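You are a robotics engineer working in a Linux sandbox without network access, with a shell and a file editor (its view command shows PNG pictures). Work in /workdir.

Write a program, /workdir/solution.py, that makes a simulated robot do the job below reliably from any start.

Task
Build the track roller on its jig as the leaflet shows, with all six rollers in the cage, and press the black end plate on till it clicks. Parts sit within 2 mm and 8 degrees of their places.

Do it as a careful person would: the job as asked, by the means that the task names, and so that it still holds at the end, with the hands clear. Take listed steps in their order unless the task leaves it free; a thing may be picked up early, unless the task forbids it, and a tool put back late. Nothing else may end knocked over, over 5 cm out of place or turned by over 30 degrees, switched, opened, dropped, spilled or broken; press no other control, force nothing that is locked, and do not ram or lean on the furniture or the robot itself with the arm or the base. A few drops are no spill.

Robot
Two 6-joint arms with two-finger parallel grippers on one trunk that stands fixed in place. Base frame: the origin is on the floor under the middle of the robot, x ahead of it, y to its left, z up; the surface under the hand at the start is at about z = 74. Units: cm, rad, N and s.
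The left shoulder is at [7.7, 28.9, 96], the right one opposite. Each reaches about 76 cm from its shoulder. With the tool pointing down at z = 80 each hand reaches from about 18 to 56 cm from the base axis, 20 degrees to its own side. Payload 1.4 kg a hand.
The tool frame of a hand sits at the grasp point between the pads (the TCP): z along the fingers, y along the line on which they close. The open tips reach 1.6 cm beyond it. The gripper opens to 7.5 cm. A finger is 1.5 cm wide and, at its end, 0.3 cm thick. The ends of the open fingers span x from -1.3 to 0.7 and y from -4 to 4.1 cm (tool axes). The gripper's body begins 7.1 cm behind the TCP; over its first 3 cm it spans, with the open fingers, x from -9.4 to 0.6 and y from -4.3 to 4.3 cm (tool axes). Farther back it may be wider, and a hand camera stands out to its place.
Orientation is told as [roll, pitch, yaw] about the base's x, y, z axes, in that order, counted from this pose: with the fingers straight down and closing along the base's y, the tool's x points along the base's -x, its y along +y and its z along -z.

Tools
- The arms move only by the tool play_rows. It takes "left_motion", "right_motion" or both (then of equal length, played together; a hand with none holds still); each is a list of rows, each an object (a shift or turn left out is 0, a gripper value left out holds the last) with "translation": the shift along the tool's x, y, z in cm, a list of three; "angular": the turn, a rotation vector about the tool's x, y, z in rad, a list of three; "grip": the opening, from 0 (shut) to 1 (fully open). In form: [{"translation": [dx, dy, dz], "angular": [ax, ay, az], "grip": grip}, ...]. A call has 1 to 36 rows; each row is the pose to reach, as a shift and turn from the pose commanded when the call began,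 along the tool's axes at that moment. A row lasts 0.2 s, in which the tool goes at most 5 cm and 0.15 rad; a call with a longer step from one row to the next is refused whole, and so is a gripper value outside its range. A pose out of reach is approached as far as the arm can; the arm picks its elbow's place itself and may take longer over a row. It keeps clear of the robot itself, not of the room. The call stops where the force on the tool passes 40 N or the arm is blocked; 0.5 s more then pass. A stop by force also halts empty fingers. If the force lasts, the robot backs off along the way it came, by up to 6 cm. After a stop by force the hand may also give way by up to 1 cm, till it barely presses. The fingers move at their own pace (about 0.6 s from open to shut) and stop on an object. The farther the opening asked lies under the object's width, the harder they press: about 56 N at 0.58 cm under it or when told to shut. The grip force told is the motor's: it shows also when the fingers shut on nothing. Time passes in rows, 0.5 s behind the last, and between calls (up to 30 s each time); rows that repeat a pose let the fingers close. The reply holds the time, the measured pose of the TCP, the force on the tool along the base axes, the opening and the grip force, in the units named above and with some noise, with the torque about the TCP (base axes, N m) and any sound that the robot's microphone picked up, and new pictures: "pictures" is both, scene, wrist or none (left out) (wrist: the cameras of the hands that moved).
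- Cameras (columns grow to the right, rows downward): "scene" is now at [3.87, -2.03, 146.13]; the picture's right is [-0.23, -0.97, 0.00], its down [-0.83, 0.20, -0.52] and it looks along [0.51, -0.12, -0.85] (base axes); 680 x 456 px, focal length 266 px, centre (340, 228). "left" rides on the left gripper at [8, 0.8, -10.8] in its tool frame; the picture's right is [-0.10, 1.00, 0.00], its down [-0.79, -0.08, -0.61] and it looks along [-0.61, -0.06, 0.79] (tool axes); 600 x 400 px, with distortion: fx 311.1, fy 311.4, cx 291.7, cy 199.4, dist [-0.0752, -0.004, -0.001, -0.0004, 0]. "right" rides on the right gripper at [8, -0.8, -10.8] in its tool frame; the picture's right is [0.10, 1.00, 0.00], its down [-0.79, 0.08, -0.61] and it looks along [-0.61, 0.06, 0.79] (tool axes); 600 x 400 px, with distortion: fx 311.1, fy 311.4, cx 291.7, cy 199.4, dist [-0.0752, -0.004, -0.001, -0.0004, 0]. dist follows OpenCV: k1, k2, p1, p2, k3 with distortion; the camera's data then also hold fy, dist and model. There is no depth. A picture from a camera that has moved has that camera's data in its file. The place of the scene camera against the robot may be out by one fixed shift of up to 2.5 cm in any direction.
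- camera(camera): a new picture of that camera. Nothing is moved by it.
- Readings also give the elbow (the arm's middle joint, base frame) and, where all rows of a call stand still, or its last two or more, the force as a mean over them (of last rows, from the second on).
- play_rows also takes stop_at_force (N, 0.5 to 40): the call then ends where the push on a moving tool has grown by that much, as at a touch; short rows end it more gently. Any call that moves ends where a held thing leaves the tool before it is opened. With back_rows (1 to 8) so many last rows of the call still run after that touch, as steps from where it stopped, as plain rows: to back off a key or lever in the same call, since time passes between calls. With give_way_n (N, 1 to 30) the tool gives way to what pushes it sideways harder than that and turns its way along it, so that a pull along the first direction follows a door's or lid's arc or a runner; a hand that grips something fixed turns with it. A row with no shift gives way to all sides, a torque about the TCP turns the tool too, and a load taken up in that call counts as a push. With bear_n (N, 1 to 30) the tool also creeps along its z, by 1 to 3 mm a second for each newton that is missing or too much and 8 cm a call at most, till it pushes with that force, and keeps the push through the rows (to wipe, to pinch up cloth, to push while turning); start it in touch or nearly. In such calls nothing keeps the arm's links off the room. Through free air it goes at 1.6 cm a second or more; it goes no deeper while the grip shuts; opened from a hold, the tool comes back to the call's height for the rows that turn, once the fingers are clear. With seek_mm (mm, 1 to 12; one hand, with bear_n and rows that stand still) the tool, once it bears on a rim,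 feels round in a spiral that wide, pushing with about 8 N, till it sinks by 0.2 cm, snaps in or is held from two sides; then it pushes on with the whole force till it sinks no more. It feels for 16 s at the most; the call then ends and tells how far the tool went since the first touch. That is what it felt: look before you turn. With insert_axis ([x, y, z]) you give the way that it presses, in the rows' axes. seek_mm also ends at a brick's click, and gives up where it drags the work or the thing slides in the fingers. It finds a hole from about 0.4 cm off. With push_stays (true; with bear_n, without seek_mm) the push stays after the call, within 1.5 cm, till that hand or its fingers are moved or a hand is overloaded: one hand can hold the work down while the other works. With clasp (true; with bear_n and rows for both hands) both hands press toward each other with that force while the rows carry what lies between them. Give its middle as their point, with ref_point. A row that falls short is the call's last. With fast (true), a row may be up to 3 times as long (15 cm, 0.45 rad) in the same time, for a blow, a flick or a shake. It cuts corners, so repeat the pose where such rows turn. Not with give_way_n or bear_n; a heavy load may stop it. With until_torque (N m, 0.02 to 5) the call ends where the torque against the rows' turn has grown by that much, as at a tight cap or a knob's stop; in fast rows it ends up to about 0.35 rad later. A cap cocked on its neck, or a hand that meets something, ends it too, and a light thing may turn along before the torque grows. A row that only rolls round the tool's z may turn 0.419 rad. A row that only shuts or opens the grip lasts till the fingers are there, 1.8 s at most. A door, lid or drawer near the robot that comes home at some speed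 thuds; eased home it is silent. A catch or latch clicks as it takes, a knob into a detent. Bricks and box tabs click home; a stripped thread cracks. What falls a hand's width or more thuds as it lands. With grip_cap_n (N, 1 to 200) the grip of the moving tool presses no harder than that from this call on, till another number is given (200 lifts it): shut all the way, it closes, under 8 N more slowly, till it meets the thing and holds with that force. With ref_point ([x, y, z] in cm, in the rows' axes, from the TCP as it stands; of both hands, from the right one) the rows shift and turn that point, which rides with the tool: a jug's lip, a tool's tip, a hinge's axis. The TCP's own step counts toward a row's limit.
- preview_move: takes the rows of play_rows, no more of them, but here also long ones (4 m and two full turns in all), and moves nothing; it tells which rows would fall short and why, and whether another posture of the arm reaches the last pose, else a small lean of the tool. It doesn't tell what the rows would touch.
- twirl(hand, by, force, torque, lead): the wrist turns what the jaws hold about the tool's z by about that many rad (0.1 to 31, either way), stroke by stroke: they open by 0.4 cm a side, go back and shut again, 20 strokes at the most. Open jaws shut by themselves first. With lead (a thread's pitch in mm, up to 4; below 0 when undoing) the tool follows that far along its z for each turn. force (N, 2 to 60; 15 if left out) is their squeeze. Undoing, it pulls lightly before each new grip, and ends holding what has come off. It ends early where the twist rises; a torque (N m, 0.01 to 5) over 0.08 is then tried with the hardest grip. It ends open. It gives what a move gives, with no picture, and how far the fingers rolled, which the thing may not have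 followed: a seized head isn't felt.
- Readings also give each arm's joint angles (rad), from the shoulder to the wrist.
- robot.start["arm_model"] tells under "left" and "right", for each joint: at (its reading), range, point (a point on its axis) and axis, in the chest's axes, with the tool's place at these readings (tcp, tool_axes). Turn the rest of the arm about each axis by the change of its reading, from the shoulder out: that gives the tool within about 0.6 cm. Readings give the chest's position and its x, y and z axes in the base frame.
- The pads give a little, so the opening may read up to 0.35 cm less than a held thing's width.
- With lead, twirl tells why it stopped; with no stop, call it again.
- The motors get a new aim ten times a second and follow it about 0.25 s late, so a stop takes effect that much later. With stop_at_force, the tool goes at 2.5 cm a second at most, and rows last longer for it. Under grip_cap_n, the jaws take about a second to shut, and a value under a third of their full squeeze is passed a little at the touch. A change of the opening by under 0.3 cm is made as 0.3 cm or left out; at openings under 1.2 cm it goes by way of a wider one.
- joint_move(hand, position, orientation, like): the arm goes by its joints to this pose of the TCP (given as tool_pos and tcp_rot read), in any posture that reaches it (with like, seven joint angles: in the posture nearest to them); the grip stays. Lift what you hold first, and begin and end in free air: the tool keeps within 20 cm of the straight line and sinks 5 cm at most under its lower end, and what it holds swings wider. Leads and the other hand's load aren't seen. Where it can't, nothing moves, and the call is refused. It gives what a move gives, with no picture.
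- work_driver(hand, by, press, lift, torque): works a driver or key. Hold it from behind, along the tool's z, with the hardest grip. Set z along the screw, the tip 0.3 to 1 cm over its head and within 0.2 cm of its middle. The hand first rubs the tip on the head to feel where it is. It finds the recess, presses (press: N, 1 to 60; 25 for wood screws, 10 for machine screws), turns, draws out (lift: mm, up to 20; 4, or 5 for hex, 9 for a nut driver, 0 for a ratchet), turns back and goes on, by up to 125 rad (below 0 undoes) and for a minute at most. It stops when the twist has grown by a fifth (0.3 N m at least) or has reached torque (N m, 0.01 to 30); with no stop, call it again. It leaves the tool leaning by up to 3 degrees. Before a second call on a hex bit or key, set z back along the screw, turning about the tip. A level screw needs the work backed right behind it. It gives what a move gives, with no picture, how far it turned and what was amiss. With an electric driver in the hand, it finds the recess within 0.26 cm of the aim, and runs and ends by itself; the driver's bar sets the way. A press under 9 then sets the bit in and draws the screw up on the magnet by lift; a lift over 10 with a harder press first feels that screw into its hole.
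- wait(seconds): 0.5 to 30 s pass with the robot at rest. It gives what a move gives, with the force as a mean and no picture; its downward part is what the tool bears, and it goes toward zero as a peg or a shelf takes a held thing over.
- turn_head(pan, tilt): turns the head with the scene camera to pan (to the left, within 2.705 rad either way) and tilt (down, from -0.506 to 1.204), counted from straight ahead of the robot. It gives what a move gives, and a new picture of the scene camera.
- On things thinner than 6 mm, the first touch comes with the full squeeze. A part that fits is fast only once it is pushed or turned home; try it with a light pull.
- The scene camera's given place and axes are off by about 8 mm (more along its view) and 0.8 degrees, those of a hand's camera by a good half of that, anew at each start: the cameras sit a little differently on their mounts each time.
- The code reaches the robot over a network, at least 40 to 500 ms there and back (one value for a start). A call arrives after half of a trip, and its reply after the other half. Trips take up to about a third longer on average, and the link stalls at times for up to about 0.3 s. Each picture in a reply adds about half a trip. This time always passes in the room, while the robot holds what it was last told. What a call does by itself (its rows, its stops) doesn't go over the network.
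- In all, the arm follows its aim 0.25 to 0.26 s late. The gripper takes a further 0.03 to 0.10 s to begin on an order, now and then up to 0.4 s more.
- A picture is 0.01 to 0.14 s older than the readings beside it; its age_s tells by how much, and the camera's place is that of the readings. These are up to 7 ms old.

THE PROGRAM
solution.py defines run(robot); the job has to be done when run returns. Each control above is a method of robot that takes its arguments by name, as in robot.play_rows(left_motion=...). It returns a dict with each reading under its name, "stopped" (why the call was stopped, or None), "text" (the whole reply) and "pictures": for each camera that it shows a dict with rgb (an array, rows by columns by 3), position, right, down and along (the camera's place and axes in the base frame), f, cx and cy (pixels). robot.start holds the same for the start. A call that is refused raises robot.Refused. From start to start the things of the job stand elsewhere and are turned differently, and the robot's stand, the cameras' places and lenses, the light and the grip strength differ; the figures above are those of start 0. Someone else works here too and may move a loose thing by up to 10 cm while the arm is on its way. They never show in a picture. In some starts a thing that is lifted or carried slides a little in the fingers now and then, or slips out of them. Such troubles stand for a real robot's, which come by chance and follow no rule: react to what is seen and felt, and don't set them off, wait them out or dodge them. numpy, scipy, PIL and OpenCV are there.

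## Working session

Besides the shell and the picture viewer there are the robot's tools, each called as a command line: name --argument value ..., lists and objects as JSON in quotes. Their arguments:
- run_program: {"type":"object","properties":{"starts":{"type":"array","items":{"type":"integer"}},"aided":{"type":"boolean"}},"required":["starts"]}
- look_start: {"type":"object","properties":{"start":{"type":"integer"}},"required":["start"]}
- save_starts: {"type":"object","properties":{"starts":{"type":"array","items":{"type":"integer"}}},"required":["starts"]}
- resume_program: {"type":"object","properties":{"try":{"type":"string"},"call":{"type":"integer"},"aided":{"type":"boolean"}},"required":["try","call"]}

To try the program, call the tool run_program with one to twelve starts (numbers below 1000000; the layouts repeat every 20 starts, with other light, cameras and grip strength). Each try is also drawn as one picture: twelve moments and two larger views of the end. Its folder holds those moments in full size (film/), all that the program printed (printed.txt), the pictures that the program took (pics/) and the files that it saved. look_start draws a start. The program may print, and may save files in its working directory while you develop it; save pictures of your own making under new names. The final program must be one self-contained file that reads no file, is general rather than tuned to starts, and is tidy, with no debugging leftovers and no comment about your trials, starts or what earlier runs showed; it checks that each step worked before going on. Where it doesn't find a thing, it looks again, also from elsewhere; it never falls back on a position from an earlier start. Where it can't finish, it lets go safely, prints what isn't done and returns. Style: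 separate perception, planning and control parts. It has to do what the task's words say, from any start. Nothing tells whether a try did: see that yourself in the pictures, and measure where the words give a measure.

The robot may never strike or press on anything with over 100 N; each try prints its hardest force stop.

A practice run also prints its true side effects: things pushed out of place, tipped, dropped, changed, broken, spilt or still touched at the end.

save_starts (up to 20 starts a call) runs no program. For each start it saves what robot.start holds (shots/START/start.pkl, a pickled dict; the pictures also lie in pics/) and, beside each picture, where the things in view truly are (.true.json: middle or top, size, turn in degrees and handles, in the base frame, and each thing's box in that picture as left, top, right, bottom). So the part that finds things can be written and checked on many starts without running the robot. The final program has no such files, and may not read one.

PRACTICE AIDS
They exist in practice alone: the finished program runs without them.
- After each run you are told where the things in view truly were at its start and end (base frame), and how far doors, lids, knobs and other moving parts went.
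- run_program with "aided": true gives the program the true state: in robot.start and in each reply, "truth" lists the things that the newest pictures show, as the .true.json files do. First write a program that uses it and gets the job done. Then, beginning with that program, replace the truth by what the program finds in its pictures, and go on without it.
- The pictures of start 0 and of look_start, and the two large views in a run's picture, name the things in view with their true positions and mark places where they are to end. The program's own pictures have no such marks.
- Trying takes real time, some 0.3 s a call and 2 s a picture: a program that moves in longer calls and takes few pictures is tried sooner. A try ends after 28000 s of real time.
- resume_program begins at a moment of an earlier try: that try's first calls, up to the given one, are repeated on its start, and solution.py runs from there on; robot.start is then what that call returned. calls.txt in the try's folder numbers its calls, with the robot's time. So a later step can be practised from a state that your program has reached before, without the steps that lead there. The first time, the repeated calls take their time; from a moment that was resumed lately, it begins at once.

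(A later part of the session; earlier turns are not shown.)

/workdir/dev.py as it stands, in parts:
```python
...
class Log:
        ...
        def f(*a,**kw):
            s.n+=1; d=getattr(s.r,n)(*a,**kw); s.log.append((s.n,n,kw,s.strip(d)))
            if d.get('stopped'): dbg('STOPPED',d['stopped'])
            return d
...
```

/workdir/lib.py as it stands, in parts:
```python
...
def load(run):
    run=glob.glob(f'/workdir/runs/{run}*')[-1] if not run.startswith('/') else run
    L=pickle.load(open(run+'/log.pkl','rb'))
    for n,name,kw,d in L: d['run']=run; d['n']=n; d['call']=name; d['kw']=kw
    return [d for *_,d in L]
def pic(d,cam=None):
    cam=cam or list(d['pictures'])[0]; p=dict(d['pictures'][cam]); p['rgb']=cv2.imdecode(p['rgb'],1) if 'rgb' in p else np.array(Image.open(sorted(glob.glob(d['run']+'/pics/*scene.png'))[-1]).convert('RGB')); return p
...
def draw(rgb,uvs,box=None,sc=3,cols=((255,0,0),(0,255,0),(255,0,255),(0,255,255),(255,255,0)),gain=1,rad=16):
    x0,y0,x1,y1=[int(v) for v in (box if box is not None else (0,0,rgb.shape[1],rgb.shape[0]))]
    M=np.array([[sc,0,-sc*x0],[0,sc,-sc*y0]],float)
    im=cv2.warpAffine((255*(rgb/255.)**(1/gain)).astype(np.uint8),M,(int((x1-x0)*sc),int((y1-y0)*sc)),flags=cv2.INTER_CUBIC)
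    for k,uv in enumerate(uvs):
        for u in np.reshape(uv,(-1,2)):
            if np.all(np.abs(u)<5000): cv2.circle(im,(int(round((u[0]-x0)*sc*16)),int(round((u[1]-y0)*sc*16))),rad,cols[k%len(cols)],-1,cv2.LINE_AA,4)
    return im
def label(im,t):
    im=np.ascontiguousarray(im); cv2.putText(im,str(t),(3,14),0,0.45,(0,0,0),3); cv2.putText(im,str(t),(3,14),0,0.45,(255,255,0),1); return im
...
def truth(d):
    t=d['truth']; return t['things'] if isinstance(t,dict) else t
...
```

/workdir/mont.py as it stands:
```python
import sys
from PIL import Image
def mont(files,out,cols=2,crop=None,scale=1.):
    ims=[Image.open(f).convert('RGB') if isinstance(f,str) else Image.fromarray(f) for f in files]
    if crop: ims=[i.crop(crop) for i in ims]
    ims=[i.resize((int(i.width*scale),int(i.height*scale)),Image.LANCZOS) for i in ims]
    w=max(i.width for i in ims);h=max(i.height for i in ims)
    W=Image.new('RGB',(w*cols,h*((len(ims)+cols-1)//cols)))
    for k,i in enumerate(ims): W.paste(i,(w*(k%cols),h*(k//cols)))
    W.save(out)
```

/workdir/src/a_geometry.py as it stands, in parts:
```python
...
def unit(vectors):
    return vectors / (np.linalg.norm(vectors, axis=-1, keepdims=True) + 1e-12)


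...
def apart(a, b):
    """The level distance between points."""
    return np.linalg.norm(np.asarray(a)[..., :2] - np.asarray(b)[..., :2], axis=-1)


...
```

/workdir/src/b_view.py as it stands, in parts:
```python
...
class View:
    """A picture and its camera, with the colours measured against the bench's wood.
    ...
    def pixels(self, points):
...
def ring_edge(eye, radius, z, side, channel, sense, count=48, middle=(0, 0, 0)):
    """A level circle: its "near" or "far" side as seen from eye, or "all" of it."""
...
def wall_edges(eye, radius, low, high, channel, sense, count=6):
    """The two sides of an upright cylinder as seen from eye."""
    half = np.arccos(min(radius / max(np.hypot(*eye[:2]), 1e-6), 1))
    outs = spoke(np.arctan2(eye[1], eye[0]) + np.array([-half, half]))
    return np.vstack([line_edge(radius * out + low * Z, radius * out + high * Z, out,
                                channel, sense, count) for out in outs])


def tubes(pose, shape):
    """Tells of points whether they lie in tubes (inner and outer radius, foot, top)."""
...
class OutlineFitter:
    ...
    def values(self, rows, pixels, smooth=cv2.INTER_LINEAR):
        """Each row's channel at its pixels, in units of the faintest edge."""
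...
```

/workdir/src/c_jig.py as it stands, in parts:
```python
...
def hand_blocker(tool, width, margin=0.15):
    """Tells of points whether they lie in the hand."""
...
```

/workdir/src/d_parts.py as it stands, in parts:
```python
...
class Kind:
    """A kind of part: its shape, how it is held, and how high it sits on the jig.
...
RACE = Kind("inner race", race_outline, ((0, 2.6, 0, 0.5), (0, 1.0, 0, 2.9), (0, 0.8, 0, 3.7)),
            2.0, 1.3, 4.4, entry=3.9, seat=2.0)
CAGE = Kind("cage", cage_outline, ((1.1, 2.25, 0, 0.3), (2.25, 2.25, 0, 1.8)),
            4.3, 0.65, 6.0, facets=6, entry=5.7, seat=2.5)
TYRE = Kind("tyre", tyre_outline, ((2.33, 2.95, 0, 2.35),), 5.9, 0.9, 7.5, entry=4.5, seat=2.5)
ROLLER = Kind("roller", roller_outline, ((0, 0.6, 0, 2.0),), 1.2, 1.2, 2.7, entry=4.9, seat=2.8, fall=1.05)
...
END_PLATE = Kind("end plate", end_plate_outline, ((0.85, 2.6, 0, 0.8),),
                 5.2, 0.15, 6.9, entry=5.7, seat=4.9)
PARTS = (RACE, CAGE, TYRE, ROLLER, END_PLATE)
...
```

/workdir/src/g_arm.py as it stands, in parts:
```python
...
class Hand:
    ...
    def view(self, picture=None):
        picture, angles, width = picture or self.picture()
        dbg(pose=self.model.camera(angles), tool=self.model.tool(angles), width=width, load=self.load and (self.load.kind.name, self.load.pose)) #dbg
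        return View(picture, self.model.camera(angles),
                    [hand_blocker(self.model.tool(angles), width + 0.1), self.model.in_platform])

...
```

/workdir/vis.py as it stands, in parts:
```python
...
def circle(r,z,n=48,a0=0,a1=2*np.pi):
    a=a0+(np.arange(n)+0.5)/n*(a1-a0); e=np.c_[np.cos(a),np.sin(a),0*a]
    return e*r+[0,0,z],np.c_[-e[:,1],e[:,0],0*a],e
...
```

run_program --starts '[200,201,205,206,209,215,216,218,220,221,225,226]' --aided true

```text
start 200: the program ran to its end; ended at 314 s after 102 calls; force stops 0; side effects: none; picture: runs/026_start200/film.png
truly, at the start (base frame, cm): flanged inner race middle [52.4, 16.5, 75.8], turned -125.0 degrees; brass cage middle [50.9, -0.3, 74.9], turned -179.0 degrees; steel tyre middle [56.6, -10.3, 75.2], turned 2.0 degrees; bearing roller middle [33.3, -2.2, 75.0], turned -107.0 degrees; bearing roller middle [56.3, 5.4, 75.0], turned 36.0 degrees; bearing roller middle [41.4, 8.9, 75.0], turned -5.0 degrees; bearing roller middle [60.7, -29.3, 75.0], turned 150.0 degrees; bearing roller middle [26.9, -22.4, 75.0], turned -19.0 degrees; bearing roller middle [35.5, -10.6, 75.0], turned -127.0 degrees; black end plate middle [54.2, -20.5, 74.4], turned 48.0 degrees; roller block middle [42.3, -20.0, 74.6], turned -90.0 degrees; green hose plug middle [33.9, 28.9, 74.7], turned -180.0 degrees; blue hose plug middle [42.9, 26.4, 74.7], turned -180.0 degrees; green steel type middle [44.9, -35.3, 77.0], turned -90.0 degrees; purple steel type middle [49.7, -35.3, 77.0], turned -90.0 degrees; red steel type middle [44.9, -39.7, 77.0], turned 0.0 degrees
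truly, at the end (base frame, cm): flanged inner race middle [49.1, -11.1, 75.6], turned -32.0 degrees; brass cage middle [50.9, -0.3, 74.9], turned -179.0 degrees; steel tyre middle [56.8, -10.3, 75.2], turned 3.0 degrees; bearing roller middle [33.3, -2.2, 75.0], turned -107.0 degrees; bearing roller middle [56.3, 5.4, 75.0], turned 36.0 degrees; bearing roller middle [41.4, 8.9, 75.0], turned -5.0 degrees; bearing roller middle [60.7, -29.3, 75.0], turned 150.0 degrees; bearing roller middle [26.9, -22.4, 75.0], turned -19.0 degrees; bearing roller middle [35.5, -10.6, 75.0], turned -127.0 degrees; black end plate middle [54.2, -20.5, 74.4], turned 48.0 degrees; roller block middle [42.3, -20.0, 74.6], turned -90.0 degrees; green steel type middle [44.9, -35.3, 77.0], turned -90.0 degrees; leaflet middle [74.5, -7.8, 87.3], turned -95.0 degrees; purple steel type middle [49.7, -35.3, 77.0], turned -90.0 degrees; type block middle [47.3, -37.5, 75.1], turned -90.0 degrees; white steel type middle [49.7, -39.7, 77.0], turned -180.0 degrees

start 201: the program ran to its end; ended at 514 s after 184 calls; force stops 0; side effects: none; picture: runs/026_start201/film.png
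truly, at the start (base frame, cm): flanged inner race middle [32.2, 5.3, 75.8], turned -36.0 degrees; brass cage middle [52.5, -10.9, 74.9], turned 32.0 degrees; steel tyre middle [47.7, 15.3, 75.2], turned -150.0 degrees; bearing roller middle [51.0, -3.3, 75.0], turned 135.0 degrees; bearing roller middle [33.4, -10.2, 75.0], turned -81.0 degrees; bearing roller middle [41.1, 7.7, 75.0], turned -9.0 degrees; bearing roller middle [54.6, -2.1, 75.0], turned 38.0 degrees; bearing roller middle [28.4, 15.5, 75.0], turned -64.0 degrees; bearing roller middle [50.3, -22.8, 75.0], turned -50.0 degrees; black end plate middle [29.9, -19.7, 74.4], turned -41.0 degrees; roller block middle [42.3, -15.0, 74.6], turned -90.0 degrees; green steel type middle [44.9, -30.3, 77.0], turned -90.0 degrees; green hose plug middle [33.9, 33.9, 74.7], turned -180.0 degrees; blue hose plug middle [42.9, 31.4, 74.7], turned -180.0 degrees; purple steel type middle [49.7, -30.3, 77.0], turned -90.0 degrees; red steel type middle [44.9, -34.7, 77.0], turned 0.0 degrees
truly, at the end (base frame, cm): flanged inner race middle [43.8, -1.5, 77.8], turned -136.0 degrees; brass cage middle [43.9, -1.5, 77.4], turned 29.0 degrees; steel tyre middle [44.5, -1.8, 78.6], turned -158.0 degrees; bearing roller middle [30.5, -3.5, 75.0], turned -166.0 degrees; bearing roller middle [33.4, -10.2, 75.0], turned -81.0 degrees; bearing roller middle [41.1, 7.7, 75.0], turned -9.0 degrees; bearing roller middle [54.6, -2.1, 75.0], turned 38.0 degrees; bearing roller middle [28.4, 15.5, 75.0], turned -64.0 degrees; bearing roller middle [50.3, -22.8, 75.0], turned -50.0 degrees; black end plate middle [29.9, -19.7, 74.4], turned -41.0 degrees; roller block middle [42.3, -15.0, 74.6], turned -90.0 degrees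; green steel type middle [44.9, -30.3, 77.0], turned -90.0 degrees; purple steel type middle [49.7, -30.3, 77.0], turned -90.0 degrees; leaflet middle [68.0, 4.0, 87.3], turned -91.0 degrees; type block middle [47.3, -32.5, 75.1], turned -90.0 degrees; red steel type middle [44.9, -34.7, 77.0], turned 0.0 degrees

start 205: the program ran to its end; ended at 270 s after 99 calls; force stops 0; side effects: none; picture: runs/026_start205/film.png
truly, at the start (base frame, cm): flanged inner race middle [29.8, 15.5, 75.8], turned 60.0 degrees; brass cage middle [51.2, 12.9, 74.9], turned 57.0 degrees; steel tyre middle [39.9, 27.2, 75.2], turned -58.0 degrees; bearing roller middle [26.6, -2.7, 75.0], turned 120.0 degrees; bearing roller middle [26.1, 7.1, 75.0], turned -175.0 degrees; bearing roller middle [59.1, -4.8, 75.0], turned 134.0 degrees; bearing roller middle [57.8, -10.6, 75.0], turned -77.0 degrees; bearing roller middle [50.5, -4.8, 75.0], turned -139.0 degrees; bearing roller middle [41.1, 17.6, 75.0], turned 157.0 degrees; black end plate middle [51.0, 2.3, 74.4], turned 7.0 degrees; green hose plug middle [33.9, 38.9, 74.7], turned -180.0 degrees; red steel type middle [44.9, -29.7, 77.0], turned 0.0 degrees; blue hose plug middle [42.9, 36.4, 74.7], turned -180.0 degrees; blue steel type middle [44.9, -56.3, 77.0], turned 0.0 degrees; green steel type middle [44.9, -25.3, 77.0], turned -90.0 degrees; white steel type middle [49.7, -29.7, 77.0], turned -180.0 degrees
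truly, at the end (base frame, cm): flanged inner race middle [45.9, 1.5, 77.9], turned 81.0 degrees; brass cage middle [51.2, 12.9, 74.9], turned 57.0 degrees; steel tyre middle [39.9, 27.2, 75.2], turned -58.0 degrees; bearing roller middle [26.6, -2.7, 75.0], turned 120.0 degrees; bearing roller middle [26.1, 7.1, 75.0], turned -175.0 degrees; bearing roller middle [59.1, -4.8, 75.0], turned 134.0 degrees; bearing roller middle [57.8, -10.6, 75.0], turned -77.0 degrees; bearing roller middle [50.5, -4.8, 75.0], turned -139.0 degrees; bearing roller middle [41.1, 17.6, 75.0], turned 157.0 degrees; black end plate middle [51.0, 2.3, 74.4], turned 7.0 degrees; roller block middle [42.3, -10.0, 74.6], turned -90.0 degrees; green steel type middle [44.9, -25.3, 77.0], turned -90.0 degrees; purple steel type middle [49.7, -25.3, 77.0], turned -90.0 degrees; type block middle [47.3, -27.5, 75.1], turned -90.0 degrees; red steel type middle [44.9, -29.7, 77.0], turned 0.0 degrees; leaflet middle [73.0, 8.9, 87.3], turned -86.0 degrees

start 206: the program ran to its end; ended at 1151 s after 449 calls; force stops 1, the hardest at 40 N; side effects: none; picture: runs/026_start206/film.png
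truly, at the start (base frame, cm): flanged inner race middle [34.2, 4.7, 75.8], turned -136.0 degrees; brass cage middle [19.9, 2.6, 74.9], turned 46.0 degrees; steel tyre middle [41.7, -15.4, 75.2], turned -160.0 degrees; bearing roller middle [40.6, -25.0, 75.0], turned -15.0 degrees; bearing roller middle [23.6, -37.0, 75.0], turned -79.0 degrees; bearing roller middle [41.4, 2.9, 75.0], turned -12.0 degrees; bearing roller middle [48.6, 1.1, 75.0], turned -42.0 degrees; bearing roller middle [21.7, -21.5, 75.0], turned 40.0 degrees; bearing roller middle [41.5, -34.1, 75.0], turned -81.0 degrees; black end plate middle [47.4, -23.7, 74.4], turned 98.0 degrees; roller block middle [32.3, -25.0, 74.6], turned -90.0 degrees; green steel type middle [34.9, -40.3, 77.0], turned -90.0 degrees; purple steel type middle [39.7, -40.3, 77.0], turned -90.0 degrees; red steel type middle [34.9, -44.7, 77.0], turned 0.0 degrees; type block middle [37.3, -42.5, 75.1], turned -90.0 degrees; white steel type middle [39.7, -44.7, 77.0], turned -180.0 degrees
truly, at the end (base frame, cm): flanged inner race middle [33.8, -11.5, 77.8], turned -156.0 degrees; brass cage middle [33.8, -11.5, 77.4], turned 31.0 degrees; steel tyre middle [33.8, -11.6, 77.7], turned -99.0 degrees; bearing roller middle [33.9, -9.8, 77.8], turned 77.0 degrees; bearing roller middle [23.6, -37.0, 75.0], turned -79.0 degrees; bearing roller middle [35.4, -12.3, 77.8], turned -175.0 degrees; bearing roller middle [48.6, 1.1, 75.0], turned -42.0 degrees; bearing roller middle [35.3, -10.7, 77.8], turned -92.0 degrees; bearing roller middle [34.0, -3.2, 74.6], turned -2.0 degrees; black end plate middle [27.9, -6.8, 75.1], turned 23.0 degrees; roller block middle [32.3, -25.0, 74.6], turned -90.0 degrees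; red hose plug middle [28.4, 36.9, 74.7], turned -180.0 degrees; leaflet middle [63.7, -6.8, 87.3], turned -91.0 degrees; blue hose plug middle [32.9, 21.4, 74.7], turned -180.0 degrees; green steel type middle [34.9, -40.3, 77.0], turned -90.0 degrees; yellow hose plug middle [37.4, 34.9, 74.7], turned -180.0 degrees

start 209: the program ran to its end; ended at 379 s after 123 calls; force stops 0; side effects: none; picture: runs/026_start209/film.png
truly, at the start (base frame, cm): flanged inner race middle [52.8, 0.4, 75.8], turned 128.0 degrees; brass cage middle [49.6, -15.6, 74.9], turned 103.0 degrees; steel tyre middle [38.5, 20.6, 75.2], turned -88.0 degrees; bearing roller middle [30.0, -3.4, 75.0], turned -131.0 degrees; bearing roller middle [29.8, -8.2, 75.0], turned 82.0 degrees; bearing roller middle [39.0, 11.6, 75.0], turned 146.0 degrees; bearing roller middle [42.9, 8.7, 75.0], turned 87.0 degrees; bearing roller middle [40.9, 5.1, 75.0], turned -150.0 degrees; bearing roller middle [24.2, -11.8, 75.0], turned -11.0 degrees; black end plate middle [24.1, -1.8, 74.4], turned -117.0 degrees; roller block middle [37.3, -15.0, 74.6], turned -90.0 degrees; blue hose plug middle [37.9, 31.4, 74.7], turned -180.0 degrees; green hose plug middle [28.9, 33.9, 74.7], turned -180.0 degrees; green steel type middle [39.9, -30.3, 77.0], turned -90.0 degrees; purple steel type middle [44.7, -30.3, 77.0], turned -90.0 degrees; red steel type middle [39.9, -34.7, 77.0], turned 0.0 degrees
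truly, at the end (base frame, cm): flanged inner race middle [45.4, -1.8, 75.8], turned 66.0 degrees; brass cage middle [49.6, -15.6, 74.9], turned 103.0 degrees; steel tyre middle [38.5, 20.6, 75.2], turned -88.0 degrees; bearing roller middle [30.0, -3.4, 75.0], turned -131.0 degrees; bearing roller middle [29.8, -8.2, 75.0], turned 82.0 degrees; bearing roller middle [39.0, 11.6, 75.0], turned 146.0 degrees; bearing roller middle [42.9, 8.7, 75.0], turned 87.0 degrees; bearing roller middle [28.2, 8.9, 75.0], turned -111.0 degrees; bearing roller middle [24.2, -11.8, 75.0], turned -11.0 degrees; black end plate middle [24.1, -1.8, 74.4], turned -117.0 degrees; roller block middle [37.3, -15.0, 74.6], turned -90.0 degrees; green steel type middle [39.9, -30.3, 77.0], turned -90.0 degrees; purple steel type middle [44.7, -30.3, 77.0], turned -90.0 degrees; type block middle [42.3, -32.5, 75.1], turned -90.0 degrees; red steel type middle [39.9, -34.7, 77.0], turned 0.0 degrees; blue steel type middle [39.9, -61.3, 77.0], turned 0.0 degrees

start 215: the program ran to its end; ended at 539 s after 180 calls; force stops 0; side effects: none; picture: runs/026_start215/film.png
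truly, at the start (base frame, cm): flanged inner race middle [31.8, 4.1, 75.8], turned -149.0 degrees; brass cage middle [30.9, 35.7, 74.9], turned 47.0 degrees; steel tyre middle [46.5, 24.4, 75.2], turned 59.0 degrees; bearing roller middle [56.3, -3.5, 75.0], turned -5.0 degrees; bearing roller middle [32.6, -11.4, 75.0], turned -136.0 degrees; bearing roller middle [38.0, 1.7, 75.0], turned 34.0 degrees; bearing roller middle [51.6, 17.5, 75.0], turned 53.0 degrees; bearing roller middle [34.4, 11.1, 75.0], turned 114.0 degrees; bearing roller middle [55.2, 2.8, 75.0], turned -111.0 degrees; black end plate middle [54.4, 10.6, 74.4], turned -43.0 degrees; blue steel type middle [44.9, -51.3, 77.0], turned 0.0 degrees; orange steel type middle [44.9, -55.7, 77.0], turned -90.0 degrees; yellow steel type middle [49.7, -51.3, 77.0], turned -90.0 degrees; type block middle [47.3, -53.5, 75.1], turned -90.0 degrees; red steel type middle [44.9, -24.7, 77.0], turned 0.0 degrees; brass wedge middle [55.8, -43.0, 77.2], turned -90.0 degrees
truly, at the end (base frame, cm): flanged inner race middle [43.8, 8.5, 77.8], turned -127.0 degrees; brass cage middle [43.8, 8.4, 77.4], turned -26.0 degrees; steel tyre middle [45.1, 16.4, 75.6], turned -51.0 degrees; bearing roller middle [56.3, -3.5, 75.0], turned -5.0 degrees; bearing roller middle [38.0, 1.7, 75.0], turned 34.0 degrees; bearing roller middle [51.6, 17.5, 75.0], turned 53.0 degrees; bearing roller middle [34.4, 11.1, 75.0], turned 114.0 degrees; bearing roller middle [55.2, 2.8, 75.0], turned -111.0 degrees; black end plate middle [54.4, 10.6, 74.4], turned -43.0 degrees; roller block middle [42.3, -5.0, 74.6], turned -90.0 degrees; green steel type middle [44.9, -20.3, 77.0], turned -90.0 degrees; purple steel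 type middle [49.7, -20.3, 77.0], turned -90.0 degrees; type block middle [47.3, -22.5, 75.1], turned -90.0 degrees; red steel type middle [44.9, -24.7, 77.0], turned 0.0 degrees; white steel type middle [49.7, -24.7, 77.0], turned -180.0 degrees; blue steel type middle [44.9, -51.3, 77.0], turned 0.0 degrees

start 216: the program ran to its end; ended at 508 s after 184 calls; force stops 0; side effects: none; picture: runs/026_start216/film.png
truly, at the start (base frame, cm): flanged inner race middle [50.9, -16.0, 75.8], turned 130.0 degrees; brass cage middle [34.2, 15.1, 74.9], turned 10.0 degrees; steel tyre middle [43.9, 13.1, 75.2], turned 124.0 degrees; bearing roller middle [53.3, -27.4, 75.0], turned -141.0 degrees; bearing roller middle [47.6, -2.0, 75.0], turned -66.0 degrees; bearing roller middle [51.9, -7.9, 75.0], turned -13.0 degrees; bearing roller middle [44.0, -21.6, 75.0], turned -65.0 degrees; bearing roller middle [29.0, -6.7, 75.0], turned -69.0 degrees; bearing roller middle [26.8, -10.6, 75.0], turned 87.0 degrees; black end plate middle [52.3, 4.1, 74.4], turned 165.0 degrees; roller block middle [37.3, -15.0, 74.6], turned -90.0 degrees; green steel type middle [39.9, -30.3, 77.0], turned -90.0 degrees; purple steel type middle [44.7, -30.3, 77.0], turned -90.0 degrees; red steel type middle [39.9, -34.7, 77.0], turned 0.0 degrees; type block middle [42.3, -32.5, 75.1], turned -90.0 degrees; white steel type middle [44.7, -34.7, 77.0], turned -180.0 degrees
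truly, at the end (base frame, cm): flanged inner race middle [38.8, -1.5, 77.8], turned -120.0 degrees; brass cage middle [38.8, -1.4, 77.4], turned -32.0 degrees; steel tyre middle [39.3, -2.5, 78.4], turned 53.0 degrees; bearing roller middle [53.3, -27.4, 75.0], turned -141.0 degrees; bearing roller middle [47.6, -2.0, 75.0], turned -66.0 degrees; bearing roller middle [51.9, -7.9, 75.0], turned -13.0 degrees; bearing roller middle [44.0, -21.6, 75.0], turned -65.0 degrees; bearing roller middle [26.8, -10.6, 75.0], turned 87.0 degrees; black end plate middle [52.3, 4.1, 74.4], turned 165.0 degrees; roller block middle [37.3, -15.0, 74.6], turned -90.0 degrees; green steel type middle [39.9, -30.3, 77.0], turned -90.0 degrees; purple steel type middle [44.7, -30.3, 77.0], turned -90.0 degrees; type block middle [42.3, -32.5, 75.1], turned -90.0 degrees; red steel type middle [39.9, -34.7, 77.0], turned 0.0 degrees; white steel type middle [44.7, -34.7, 77.0], turned -180.0 degrees; blue steel type middle [39.9, -61.3, 77.0], turned 0.0 degrees

start 218: the program ran to its end; ended at 1189 s after 382 calls; force stops 0; side effects: none; picture: runs/026_start218/film.png
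truly, at the start (base frame, cm): flanged inner race middle [29.3, 15.2, 75.8], turned -143.0 degrees; brass cage middle [47.6, -13.2, 74.9], turned -177.0 degrees; steel tyre middle [53.3, 7.5, 75.2], turned -68.0 degrees; bearing roller middle [31.9, 1.8, 75.0], turned 25.0 degrees; bearing roller middle [24.3, -16.5, 75.0], turned 168.0 degrees; bearing roller middle [31.4, -13.1, 75.0], turned 141.0 degrees; bearing roller middle [48.6, -3.0, 75.0], turned -90.0 degrees; bearing roller middle [31.2, -28.0, 75.0], turned 69.0 degrees; bearing roller middle [30.7, -6.4, 75.0], turned 14.0 degrees; black end plate middle [53.3, -21.4, 74.4], turned 168.0 degrees; roller block middle [37.3, -20.0, 74.6], turned -90.0 degrees; blue hose plug middle [37.9, 26.4, 74.7], turned -180.0 degrees; green hose plug middle [28.9, 28.9, 74.7], turned -180.0 degrees; green steel type middle [39.9, -35.3, 77.0], turned -90.0 degrees; purple steel type middle [44.7, -35.3, 77.0], turned -90.0 degrees; red steel type middle [39.9, -39.7, 77.0], turned 0.0 degrees
truly, at the end (base frame, cm): flanged inner race middle [38.8, -6.5, 77.8], turned 76.0 degrees; brass cage middle [38.8, -6.5, 77.4], turned -150.0 degrees; steel tyre middle [38.9, -6.5, 77.7], turned -88.0 degrees; bearing roller middle [40.4, -5.9, 78.7], turned 1.0 degrees; bearing roller middle [24.3, -16.5, 75.0], turned 168.0 degrees; bearing roller middle [37.0, -5.7, 79.3], turned 35.0 degrees; bearing roller middle [39.6, -5.0, 79.5], turned 7.0 degrees; bearing roller middle [38.8, -4.7, 77.8], turned -141.0 degrees; bearing roller middle [40.3, -7.3, 77.8], turned -155.0 degrees; black end plate middle [37.8, -13.4, 74.9], turned 135.0 degrees; roller block middle [37.3, -20.0, 74.6], turned -90.0 degrees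; leaflet middle [70.5, -8.3, 87.3], turned -88.0 degrees; purple steel type middle [44.7, -35.3, 77.0], turned -90.0 degrees; green steel type middle [39.9, -35.3, 77.0], turned -90.0 degrees; red hose plug middle [33.4, 41.9, 74.7], turned -180.0 degrees; type block middle [42.3, -37.5, 75.1], turned -90.0 degrees

start 220: the program ran to its end; ended at 1063 s after 380 calls; force stops 0; side effects: none; picture: runs/026_start220/film.png
truly, at the start (base frame, cm): flanged inner race middle [52.4, 16.5, 75.8], turned -125.0 degrees; brass cage middle [50.9, -0.3, 74.9], turned -179.0 degrees; steel tyre middle [56.6, -10.3, 75.2], turned 2.0 degrees; bearing roller middle [33.3, -2.2, 75.0], turned -107.0 degrees; bearing roller middle [56.3, 5.4, 75.0], turned 36.0 degrees; bearing roller middle [41.4, 8.9, 75.0], turned -5.0 degrees; bearing roller middle [26.9, -22.4, 75.0], turned -19.0 degrees; bearing roller middle [35.5, -10.6, 75.0], turned -127.0 degrees; black end plate middle [54.2, -20.5, 74.4], turned 48.0 degrees; roller block middle [42.3, -20.0, 74.6], turned -90.0 degrees; green steel type middle [44.9, -35.3, 77.0], turned -90.0 degrees; green hose plug middle [33.9, 28.9, 74.7], turned -180.0 degrees; red steel type middle [44.9, -39.7, 77.0], turned 0.0 degrees; purple steel type middle [49.7, -35.3, 77.0], turned -90.0 degrees; blue hose plug middle [42.9, 26.4, 74.7], turned -180.0 degrees; type block middle [47.3, -37.5, 75.1], turned -90.0 degrees
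truly, at the end (base frame, cm): flanged inner race middle [43.8, -6.5, 77.8], turned -155.0 degrees; brass cage middle [43.7, -6.5, 77.4], turned 153.0 degrees; steel tyre middle [43.7, -6.6, 77.7], turned 13.0 degrees; bearing roller middle [44.1, -8.2, 78.7], turned 135.0 degrees; bearing roller middle [42.3, -7.6, 77.8], turned 32.0 degrees; bearing roller middle [42.1, -5.8, 77.8], turned -4.0 degrees; bearing roller middle [60.7, -29.3, 75.0], turned 150.0 degrees; bearing roller middle [45.2, -7.3, 77.8], turned -94.0 degrees; bearing roller middle [43.6, -4.9, 79.0], turned 102.0 degrees; black end plate middle [40.8, -9.3, 77.7], turned 153.0 degrees; roller block middle [42.3, -20.0, 74.6], turned -90.0 degrees; leaflet middle [74.5, -7.8, 87.3], turned -95.0 degrees; type block middle [47.3, -37.5, 75.1], turned -90.0 degrees; red hose plug middle [38.4, 41.9, 74.7], turned -180.0 degrees; green hose plug middle [33.9, 28.9, 74.7], turned -180.0 degrees; blue hose plug middle [42.9, 26.4, 74.7], turned -180.0 degrees

start 221: the program ran to its end; ended at 449 s after 165 calls; force stops 0; side effects: none; picture: runs/026_start221/film.png
truly, at the start (base frame, cm): flanged inner race middle [32.2, 5.3, 75.8], turned -36.0 degrees; brass cage middle [52.5, -11.0, 74.9], turned 32.0 degrees; steel tyre middle [47.8, 15.3, 75.2], turned -150.0 degrees; bearing roller middle [51.0, -3.3, 75.0], turned 135.0 degrees; bearing roller middle [33.4, -10.2, 75.0], turned -81.0 degrees; bearing roller middle [41.2, 7.7, 75.0], turned -9.0 degrees; bearing roller middle [54.6, -2.2, 75.0], turned 38.0 degrees; bearing roller middle [28.4, 15.5, 75.0], turned -64.0 degrees; bearing roller middle [50.3, -22.9, 75.0], turned -50.0 degrees; black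 end plate middle [29.9, -19.7, 74.4], turned -41.0 degrees; roller block middle [42.3, -15.0, 74.6], turned -90.0 degrees; green steel type middle [44.9, -30.3, 77.0], turned -90.0 degrees; red steel type middle [44.9, -34.7, 77.0], turned 0.0 degrees; green hose plug middle [33.9, 33.9, 74.7], turned -180.0 degrees; purple steel type middle [49.7, -30.3, 77.0], turned -90.0 degrees; blue hose plug middle [42.9, 31.4, 74.7], turned -180.0 degrees
truly, at the end (base frame, cm): flanged inner race middle [43.8, -1.5, 77.8], turned -136.0 degrees; brass cage middle [11.9, 14.0, 6.8], turned 83.0 degrees; steel tyre middle [47.8, 15.3, 75.2], turned -150.0 degrees; bearing roller middle [30.1, -3.3, 75.0], turned -165.0 degrees; bearing roller middle [33.4, -10.2, 75.0], turned -81.0 degrees; bearing roller middle [41.2, 7.9, 75.0], turned -9.0 degrees; bearing roller middle [51.9, 3.3, 75.0], turned 36.0 degrees; bearing roller middle [28.4, 15.5, 75.0], turned -64.0 degrees; bearing roller middle [50.3, -22.9, 75.0], turned -50.0 degrees; black end plate middle [29.9, -19.7, 74.4], turned -41.0 degrees; roller block middle [42.3, -15.0, 74.6], turned -90.0 degrees; leaflet middle [68.0, 3.9, 87.3], turned -91.0 degrees; purple steel type middle [49.7, -30.3, 77.0], turned -90.0 degrees; green steel type middle [44.9, -30.3, 77.0], turned -90.0 degrees; type block middle [47.3, -32.5, 75.1], turned -90.0 degrees; red hose plug middle [38.4, 46.9, 74.7], turned -180.0 degrees

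start 225: the program ran to its end; ended at 300 s after 102 calls; force stops 0; side effects: none; picture: runs/026_start225/film.png
truly, at the start (base frame, cm): flanged inner race middle [29.8, 15.5, 75.8], turned 60.0 degrees; brass cage middle [51.2, 12.9, 74.9], turned 57.0 degrees; steel tyre middle [39.9, 27.2, 75.2], turned -58.0 degrees; bearing roller middle [26.6, -2.7, 75.0], turned 120.0 degrees; bearing roller middle [26.1, 7.1, 75.0], turned -175.0 degrees; bearing roller middle [59.1, -4.8, 75.0], turned 134.0 degrees; bearing roller middle [57.8, -10.6, 75.0], turned -77.0 degrees; bearing roller middle [50.5, -4.8, 75.0], turned -139.0 degrees; bearing roller middle [41.1, 17.6, 75.0], turned 157.0 degrees; black end plate middle [51.0, 2.3, 74.4], turned 7.0 degrees; red steel type middle [44.9, -29.7, 77.0], turned 0.0 degrees; green steel type middle [44.9, -25.3, 77.0], turned -90.0 degrees; blue steel type middle [44.9, -56.3, 77.0], turned 0.0 degrees; white steel type middle [49.7, -29.7, 77.0], turned -180.0 degrees; type block middle [47.3, -27.5, 75.1], turned -90.0 degrees; orange steel type middle [44.9, -60.7, 77.0], turned -90.0 degrees
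truly, at the end (base frame, cm): flanged inner race middle [41.4, 6.0, 77.8], turned 83.0 degrees; brass cage middle [51.2, 12.9, 74.9], turned 57.0 degrees; steel tyre middle [39.9, 27.2, 75.2], turned -58.0 degrees; bearing roller middle [57.8, -10.6, 75.0], turned -77.0 degrees; bearing roller middle [50.5, -4.8, 75.0], turned -139.0 degrees; bearing roller middle [41.1, 17.6, 75.0], turned 157.0 degrees; black end plate middle [51.0, 2.3, 74.4], turned 7.0 degrees; roller block middle [42.3, -10.0, 74.6], turned -90.0 degrees; green steel type middle [44.9, -25.3, 77.0], turned -90.0 degrees; purple steel type middle [49.7, -25.3, 77.0], turned -90.0 degrees; type block middle [47.3, -27.5, 75.1], turned -90.0 degrees; leaflet middle [73.0, 8.9, 87.3], turned -86.0 degrees; red steel type middle [44.9, -29.7, 77.0], turned 0.0 degrees; white steel type middle [49.7, -29.7, 77.0], turned -180.0 degrees; blue steel type middle [44.9, -56.3, 77.0], turned 0.0 degrees; orange steel type middle [44.9, -60.7, 77.0], turned -90.0 degrees

start 226: the program ran to its end; ended at 995 s after 364 calls; force stops 0; side effects: none; picture: runs/026_start226/film.png
truly, at the start (base frame, cm): flanged inner race middle [34.2, 4.7, 75.8], turned -136.0 degrees; brass cage middle [19.9, 2.6, 74.9], turned 46.0 degrees; steel tyre middle [41.7, -15.4, 75.2], turned -160.0 degrees; bearing roller middle [40.6, -25.0, 75.0], turned -15.0 degrees; bearing roller middle [23.6, -37.0, 75.0], turned -79.0 degrees; bearing roller middle [41.4, 2.9, 75.0], turned -12.0 degrees; bearing roller middle [48.6, 1.1, 75.0], turned -42.0 degrees; bearing roller middle [21.7, -21.5, 75.0], turned 40.0 degrees; bearing roller middle [41.5, -34.1, 75.0], turned -81.0 degrees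; black end plate middle [47.4, -23.7, 74.4], turned 98.0 degrees; roller block middle [32.3, -25.0, 74.6], turned -90.0 degrees; green steel type middle [34.9, -40.3, 77.0], turned -90.0 degrees; purple steel type middle [39.7, -40.3, 77.0], turned -90.0 degrees; red steel type middle [34.9, -44.7, 77.0], turned 0.0 degrees; type block middle [37.3, -42.5, 75.1], turned -90.0 degrees; white steel type middle [39.7, -44.7, 77.0], turned -180.0 degrees
truly, at the end (base frame, cm): flanged inner race middle [33.8, -11.5, 77.8], turned -164.0 degrees; brass cage middle [33.9, -11.5, 77.4], turned 20.0 degrees; steel tyre middle [33.9, -11.5, 77.7], turned -109.0 degrees; bearing roller middle [35.1, -12.6, 77.8], turned -53.0 degrees; bearing roller middle [50.9, -14.3, 74.6], turned 77.0 degrees; bearing roller middle [35.3, -10.7, 78.7], turned -169.0 degrees; bearing roller middle [48.6, 1.1, 75.0], turned -42.0 degrees; bearing roller middle [34.2, -9.9, 77.8], turned 76.0 degrees; bearing roller middle [32.8, 0.0, 74.6], turned 1.0 degrees; black end plate middle [46.1, -21.6, 74.4], turned 103.0 degrees; roller block middle [32.3, -25.0, 74.6], turned -90.0 degrees; purple steel type middle [39.7, -40.3, 77.0], turned -90.0 degrees; green steel type middle [34.9, -40.3, 77.0], turned -90.0 degrees; leaflet middle [63.7, -6.8, 87.3], turned -91.0 degrees; type block middle [37.3, -42.5, 75.1], turned -90.0 degrees; white steel type middle [39.7, -44.7, 77.0], turned -180.0 degrees
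~~~~~~~~~~~~~~~~~~^^^^^^^^^^^^^^^^^^^^^^^^^^^^^^^^^^^^^^^^
  File "solution.py", line 1780, in approach
    self.go(self.hand.above(self.hand.angles(tool)))
    ~~~~~~~^^^^^^^^^^^^^^^^^^^^^^^^^^^^^^^^^^^^^^^^^
  File "solution.py", line 1776, in go
    hand.follow(self.planner.route(hand.side, hand.arm.goal, angles, hand.arm.width, hand.load))
    ~~~~~~~~~~~^^^^^^^^^^^^^^^^^^^^^^^^^^^^^^^^^^^^^^^^^^^^^^^^^^^^^^^^^^^^^^^^^^^^^^^^^^^^^^^^^
  File "solution.py", line 1698, in follow
    raise Mishap(f"the {self.load.kind.name} left the fingers")
<run_path>.Mishap: the end plate left the fingers
```

```bash
cd /workdir && cat > t41.py <<'EOF'
from lib import *
import sys
NAMES={'inner race':'flanged inner race','cage':'brass cage','tyre':'steel tyre','roller':'bearing roller','end plate':'black end plate'}
def cases(pat):
    for r in sorted(glob.glob(f'/workdir/runs/{pat}*')):
        L=load(r); cur=None
        for d in L:
            if 'drop' in d:
                if cur: yield cur
                cur=dict(run=r[-12:],kind=d['drop'][0],at=d['drop'][1],ds=[],n=d['n'])
            if 'insp' in d: cur['ds'].append(d)
        if cur: yield cur
if __name__=='__main__':
    ims=[]
    for c in cases('026'):
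        d=c['ds'][0]; J=d['insp']['jig']
        ts={tuple(t['centre']):t for e in c['ds'] for t in truth(e) if t['name']==NAMES[c['kind']] and (c['kind']!='roller' or apart(t['centre'],J[:3,3])<16)}
        print(c['run'],c['n'],c['kind'],[(round(float(apart(t['centre'],J[:3,3])),1),t['centre'][2],t['tilt']) for t in ts.values() if c['kind']!='roller' or t['tilt']>3 or t['centre'][2]>78],[e['insp']['tied'] is not None for e in c['ds']])
        p=pic(d); v=View(p,d['pose']); P=J[:3,3]+3*Z; cc=v.pixels(P); k=311/np.linalg.norm(v.eye-P)*9
        ims.append(label(draw(p['rgb'],[],box=(*(cc-k),*(cc+k)),sc=290/2/k),(c['run'][-3:],c['n'])))
    ims=[cv2.resize(i,(290,290)) for i in ims]
    mont(ims,'a.png',6)
EOF
python t41.py
```

```text
026_start200 85 inner race [(8.1, 75.6, 119)] [True, True, True, True]
026_start201 167 tyre [(0.4, 78.6, 24)] [True, True, True, True]
026_start205 82 inner race [(2.3, 77.9, 44)] [True, True, True, True]
026_start206 173 roller [(0.8, 79.5, 32)] [True, True, True, True]
026_start206 270 roller [(9.0, 74.6, 90)] [True, True, True, True]
026_start206 432 end plate [(8.3, 75.1, 162)] [True, True, True, True]
026_start209 107 inner race [(8.3, 75.8, 132)] [True, True, True, True]
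026_start215 164 tyre [(9.5, 75.6, 172)] [True, True, True, True]
026_start216 168 tyre [(0.8, 78.4, 32)] [True, True, True, True]
026_start218 186 roller [(2.5, 79.3, 66)] [True, True, True, True]
026_start218 255 roller [(2.2, 79.5, 35), (2.5, 79.3, 57)] [True, True, True, True]
026_start218 328 roller [(1.8, 78.7, 51), (2.5, 79.3, 56), (2.4, 79.6, 46)] [True, True, True, True]
026_start218 365 end plate [(6.2, 74.9, 11)] [True, True, True, True]
026_start220 177 roller [(2.0, 79.3, 56)] [True, True, True, True]
026_start220 241 roller [(0.2, 79.3, 65), (2.0, 79.3, 50)] [True, True, True, True]
026_start220 325 roller [(0.5, 78.7, 45), (3.9, 79.0, 80)] [True, True, True, True]
026_start220 363 end plate [(3.5, 77.7, 60)] [True, True, True, True]
026_start221 148 cage [(36.5, 6.8, 96)] [True, True, True, True]
026_start225 85 inner race [(5.2, 77.8, 36)] [True, True, True, True]
026_start226 181 roller [(3.0, 78.7, 55)] [True, True, True, True]
026_start226 249 roller [(3.0, 78.7, 49), (12.0, 74.6, 90)] [True, True, True, True]
026_start226 334 roller [(3.0, 78.7, 47), (12.0, 74.6, 90)] [True, True, True, True]
```

View /workdir/a.png

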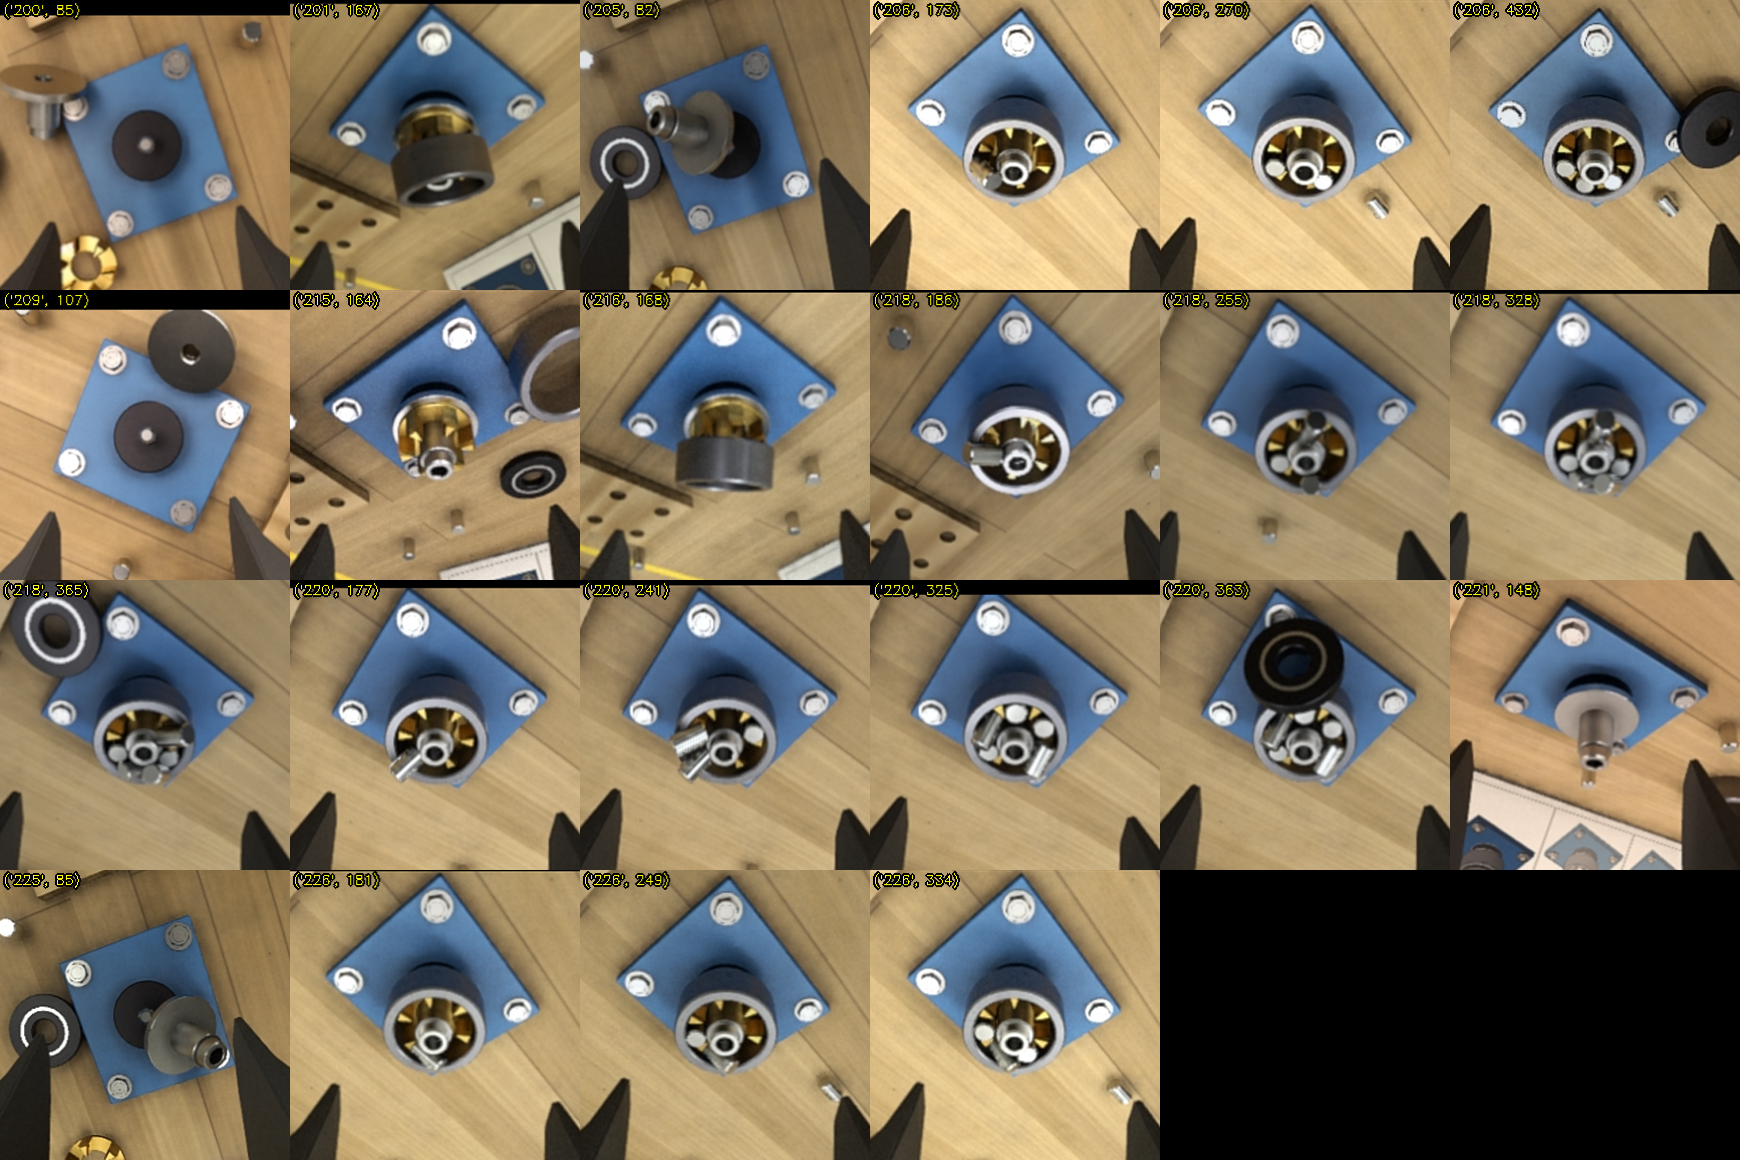

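```bash
cd /workdir && cat > src/e3_astray.py <<'EOF'

# ======================================================================================
# Perception: parts that have fallen askew
# ======================================================================================


def edge_field(view):
    """At each pixel, an edge's clarity (up to 1), turned by twice the angle of its normal."""
    field = 0
    for channel, faintest in ((view.light / np.sqrt(view.light + 0.1), 0.03), (view.hue, 0.06)):
        across, down = (ndimage.gaussian_filter(channel, 0.8, order) for order in ((0, 1), (1, 0)))
        field = field + ((across + 1j * down) / faintest) ** 2
    return field / (1 + np.abs(field)) * view.unblocked


def aspects(kind, count=48):
    """The part's outline as seen from each angle to its axis, in steps of 3 degrees: points
    round its middle, as complex numbers with the axis along the real ones, and the
    weights that make an edge field's values there add up to a score."""
    outlines = []
    for angle in np.radians(np.arange(1.5, 180, 3)):
        ahead, up = np.array([np.sin(angle), 0, np.cos(angle)]), np.array([-np.cos(angle), 0, np.sin(angle)])
        middle = kind.height / 2 * Z
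        eye = middle + 20 * ahead
        rows = np.vstack([ring_edge(eye, radius, z, "all", 0, 0, int(60 * radius)) for radius, z in kind.rims]
                         + [wall_edges(eye, outer, foot, top, 0, 0, int(10 * (top - foot))) for _, outer, foot, top in kind.body])
        rays = rows[:, None, :3] + unit(eye - rows[:, None, :3]) * np.arange(0.05, 7, 0.05)[:, None]
        rows = rows[~tubes(np.eye(4), kind.core)(rays).any(1)]
        points, further = ((spots @ up + 1j * spots[:, 1]) / (1 - spots @ ahead / 20)
                           for spots in (rows[:, :3] - middle, rows[:, :3] - middle + 0.1 * rows[:, 3:6]))
        lengths = np.cumsum(np.abs(further - points))
        chosen = np.searchsorted(lengths, (np.arange(count) + 0.5) / count * lengths[-1])
        outlines.append((points[chosen], -np.exp(-2j * np.angle(further - points))[chosen] / count))
    return np.array(outlines, np.complex64).swapaxes(0, 1)


def edge_scores(view, field, outlines, middles, axes):
    """How well the view's edges bear out a part with each of these middles and axes."""
    ahead = unit(view.eye - middles)
    aspect = (np.degrees(np.arccos(np.clip((ahead * axes).sum(1), -1, 0.9999))) / 3.001).astype(int)
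    side = unit(np.cross(axes, ahead))
    origin, up, right = ((view.pixels(middles + way) @ [1, 1j]).astype(np.complex64)[:, None]
                         for way in (0, np.cross(ahead, side), -side))
    points, weights = outlines[:, aspect]
    pixels = origin + (up - origin) * points.real + (right - origin) * points.imag
    columns, rows = (np.clip(part + 0.5, 0, size - 1).astype(np.int32)
                     for part, size in zip((pixels.real, pixels.imag), view.size))
    return ((field[rows, columns] * weights).sum(1) * np.exp(-2j * np.angle(up - origin)[:, 0])).real
EOF
cat > t42.py <<'EOF'
from t41 import *
KIND={k.name:k for k in PARTS}
RIMS={RACE:((2.6,0),(2.6,.5),(1,.5),(1,2.9),(.8,3.7),(.49,3.7),(.49,0)),CAGE:((2.25,0),(2.25,.3),(1.1,0),(1.1,.3)),TYRE:((2.93,0),(2.93,2.35),(2.33,0),(2.33,2.35)),ROLLER:((.6,.05),(.6,1.95)),END_PLATE:((2.6,0),(2.6,.8),(.85,0),(.85,.8),(1.5,.8),(1.7,.8))}
Kind.rims=property(lambda k:RIMS[k])
def views_of(c):
    vs=[]
    for d in c['ds']:
        v=View(pic(d),d['pose'],[hand_blocker(d['tool'],d['width']+0.1)]); v.unblocked; v.pose=d['insp']['tied']; v.rgb=pic(d)['rgb']; vs.append(v)
    return vs
if __name__=='__main__':
    C=list(cases('026')); ims=[]
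    for i in (0,1,9,13,16):
        v=views_of(C[i])[0]; f=edge_field(v); P=C[i]['ds'][0]['insp']['jig'][:3,3]+3*Z; cc=v.pixels(P); k=110
        hsv=np.dstack([(np.angle(f)%(2*np.pi))/2/np.pi*180,255+0*f.real,255*np.abs(f)]).astype(np.uint8)
        ims.append(draw(cv2.cvtColor(hsv,cv2.COLOR_HSV2RGB),[],box=(*(cc-k),*(cc+k)),sc=1.55))
    for i in (0,1,9,13,16):
        k=KIND[C[i]['kind']]; t=time.time(); O=aspects(k); print(time.time()-t)
        im=np.zeros((341,341,3),np.uint8)
        for j,a in enumerate((5,15,29,45)):
            for p in O[0,a]: cv2.circle(im,(int(85+170*(j%2)+24*p.imag),int(85+170*(j//2)-24*p.real)),1,(255,255,255),-1)
        ims.append(im)
    mont([cv2.resize(i,(340,340)) for i in ims],'a.png',5)
EOF
python t42.py
```

```text
0.27260351181030273
0.22258353233337402
0.04927206039428711
0.045603036880493164
0.2474355697631836
```

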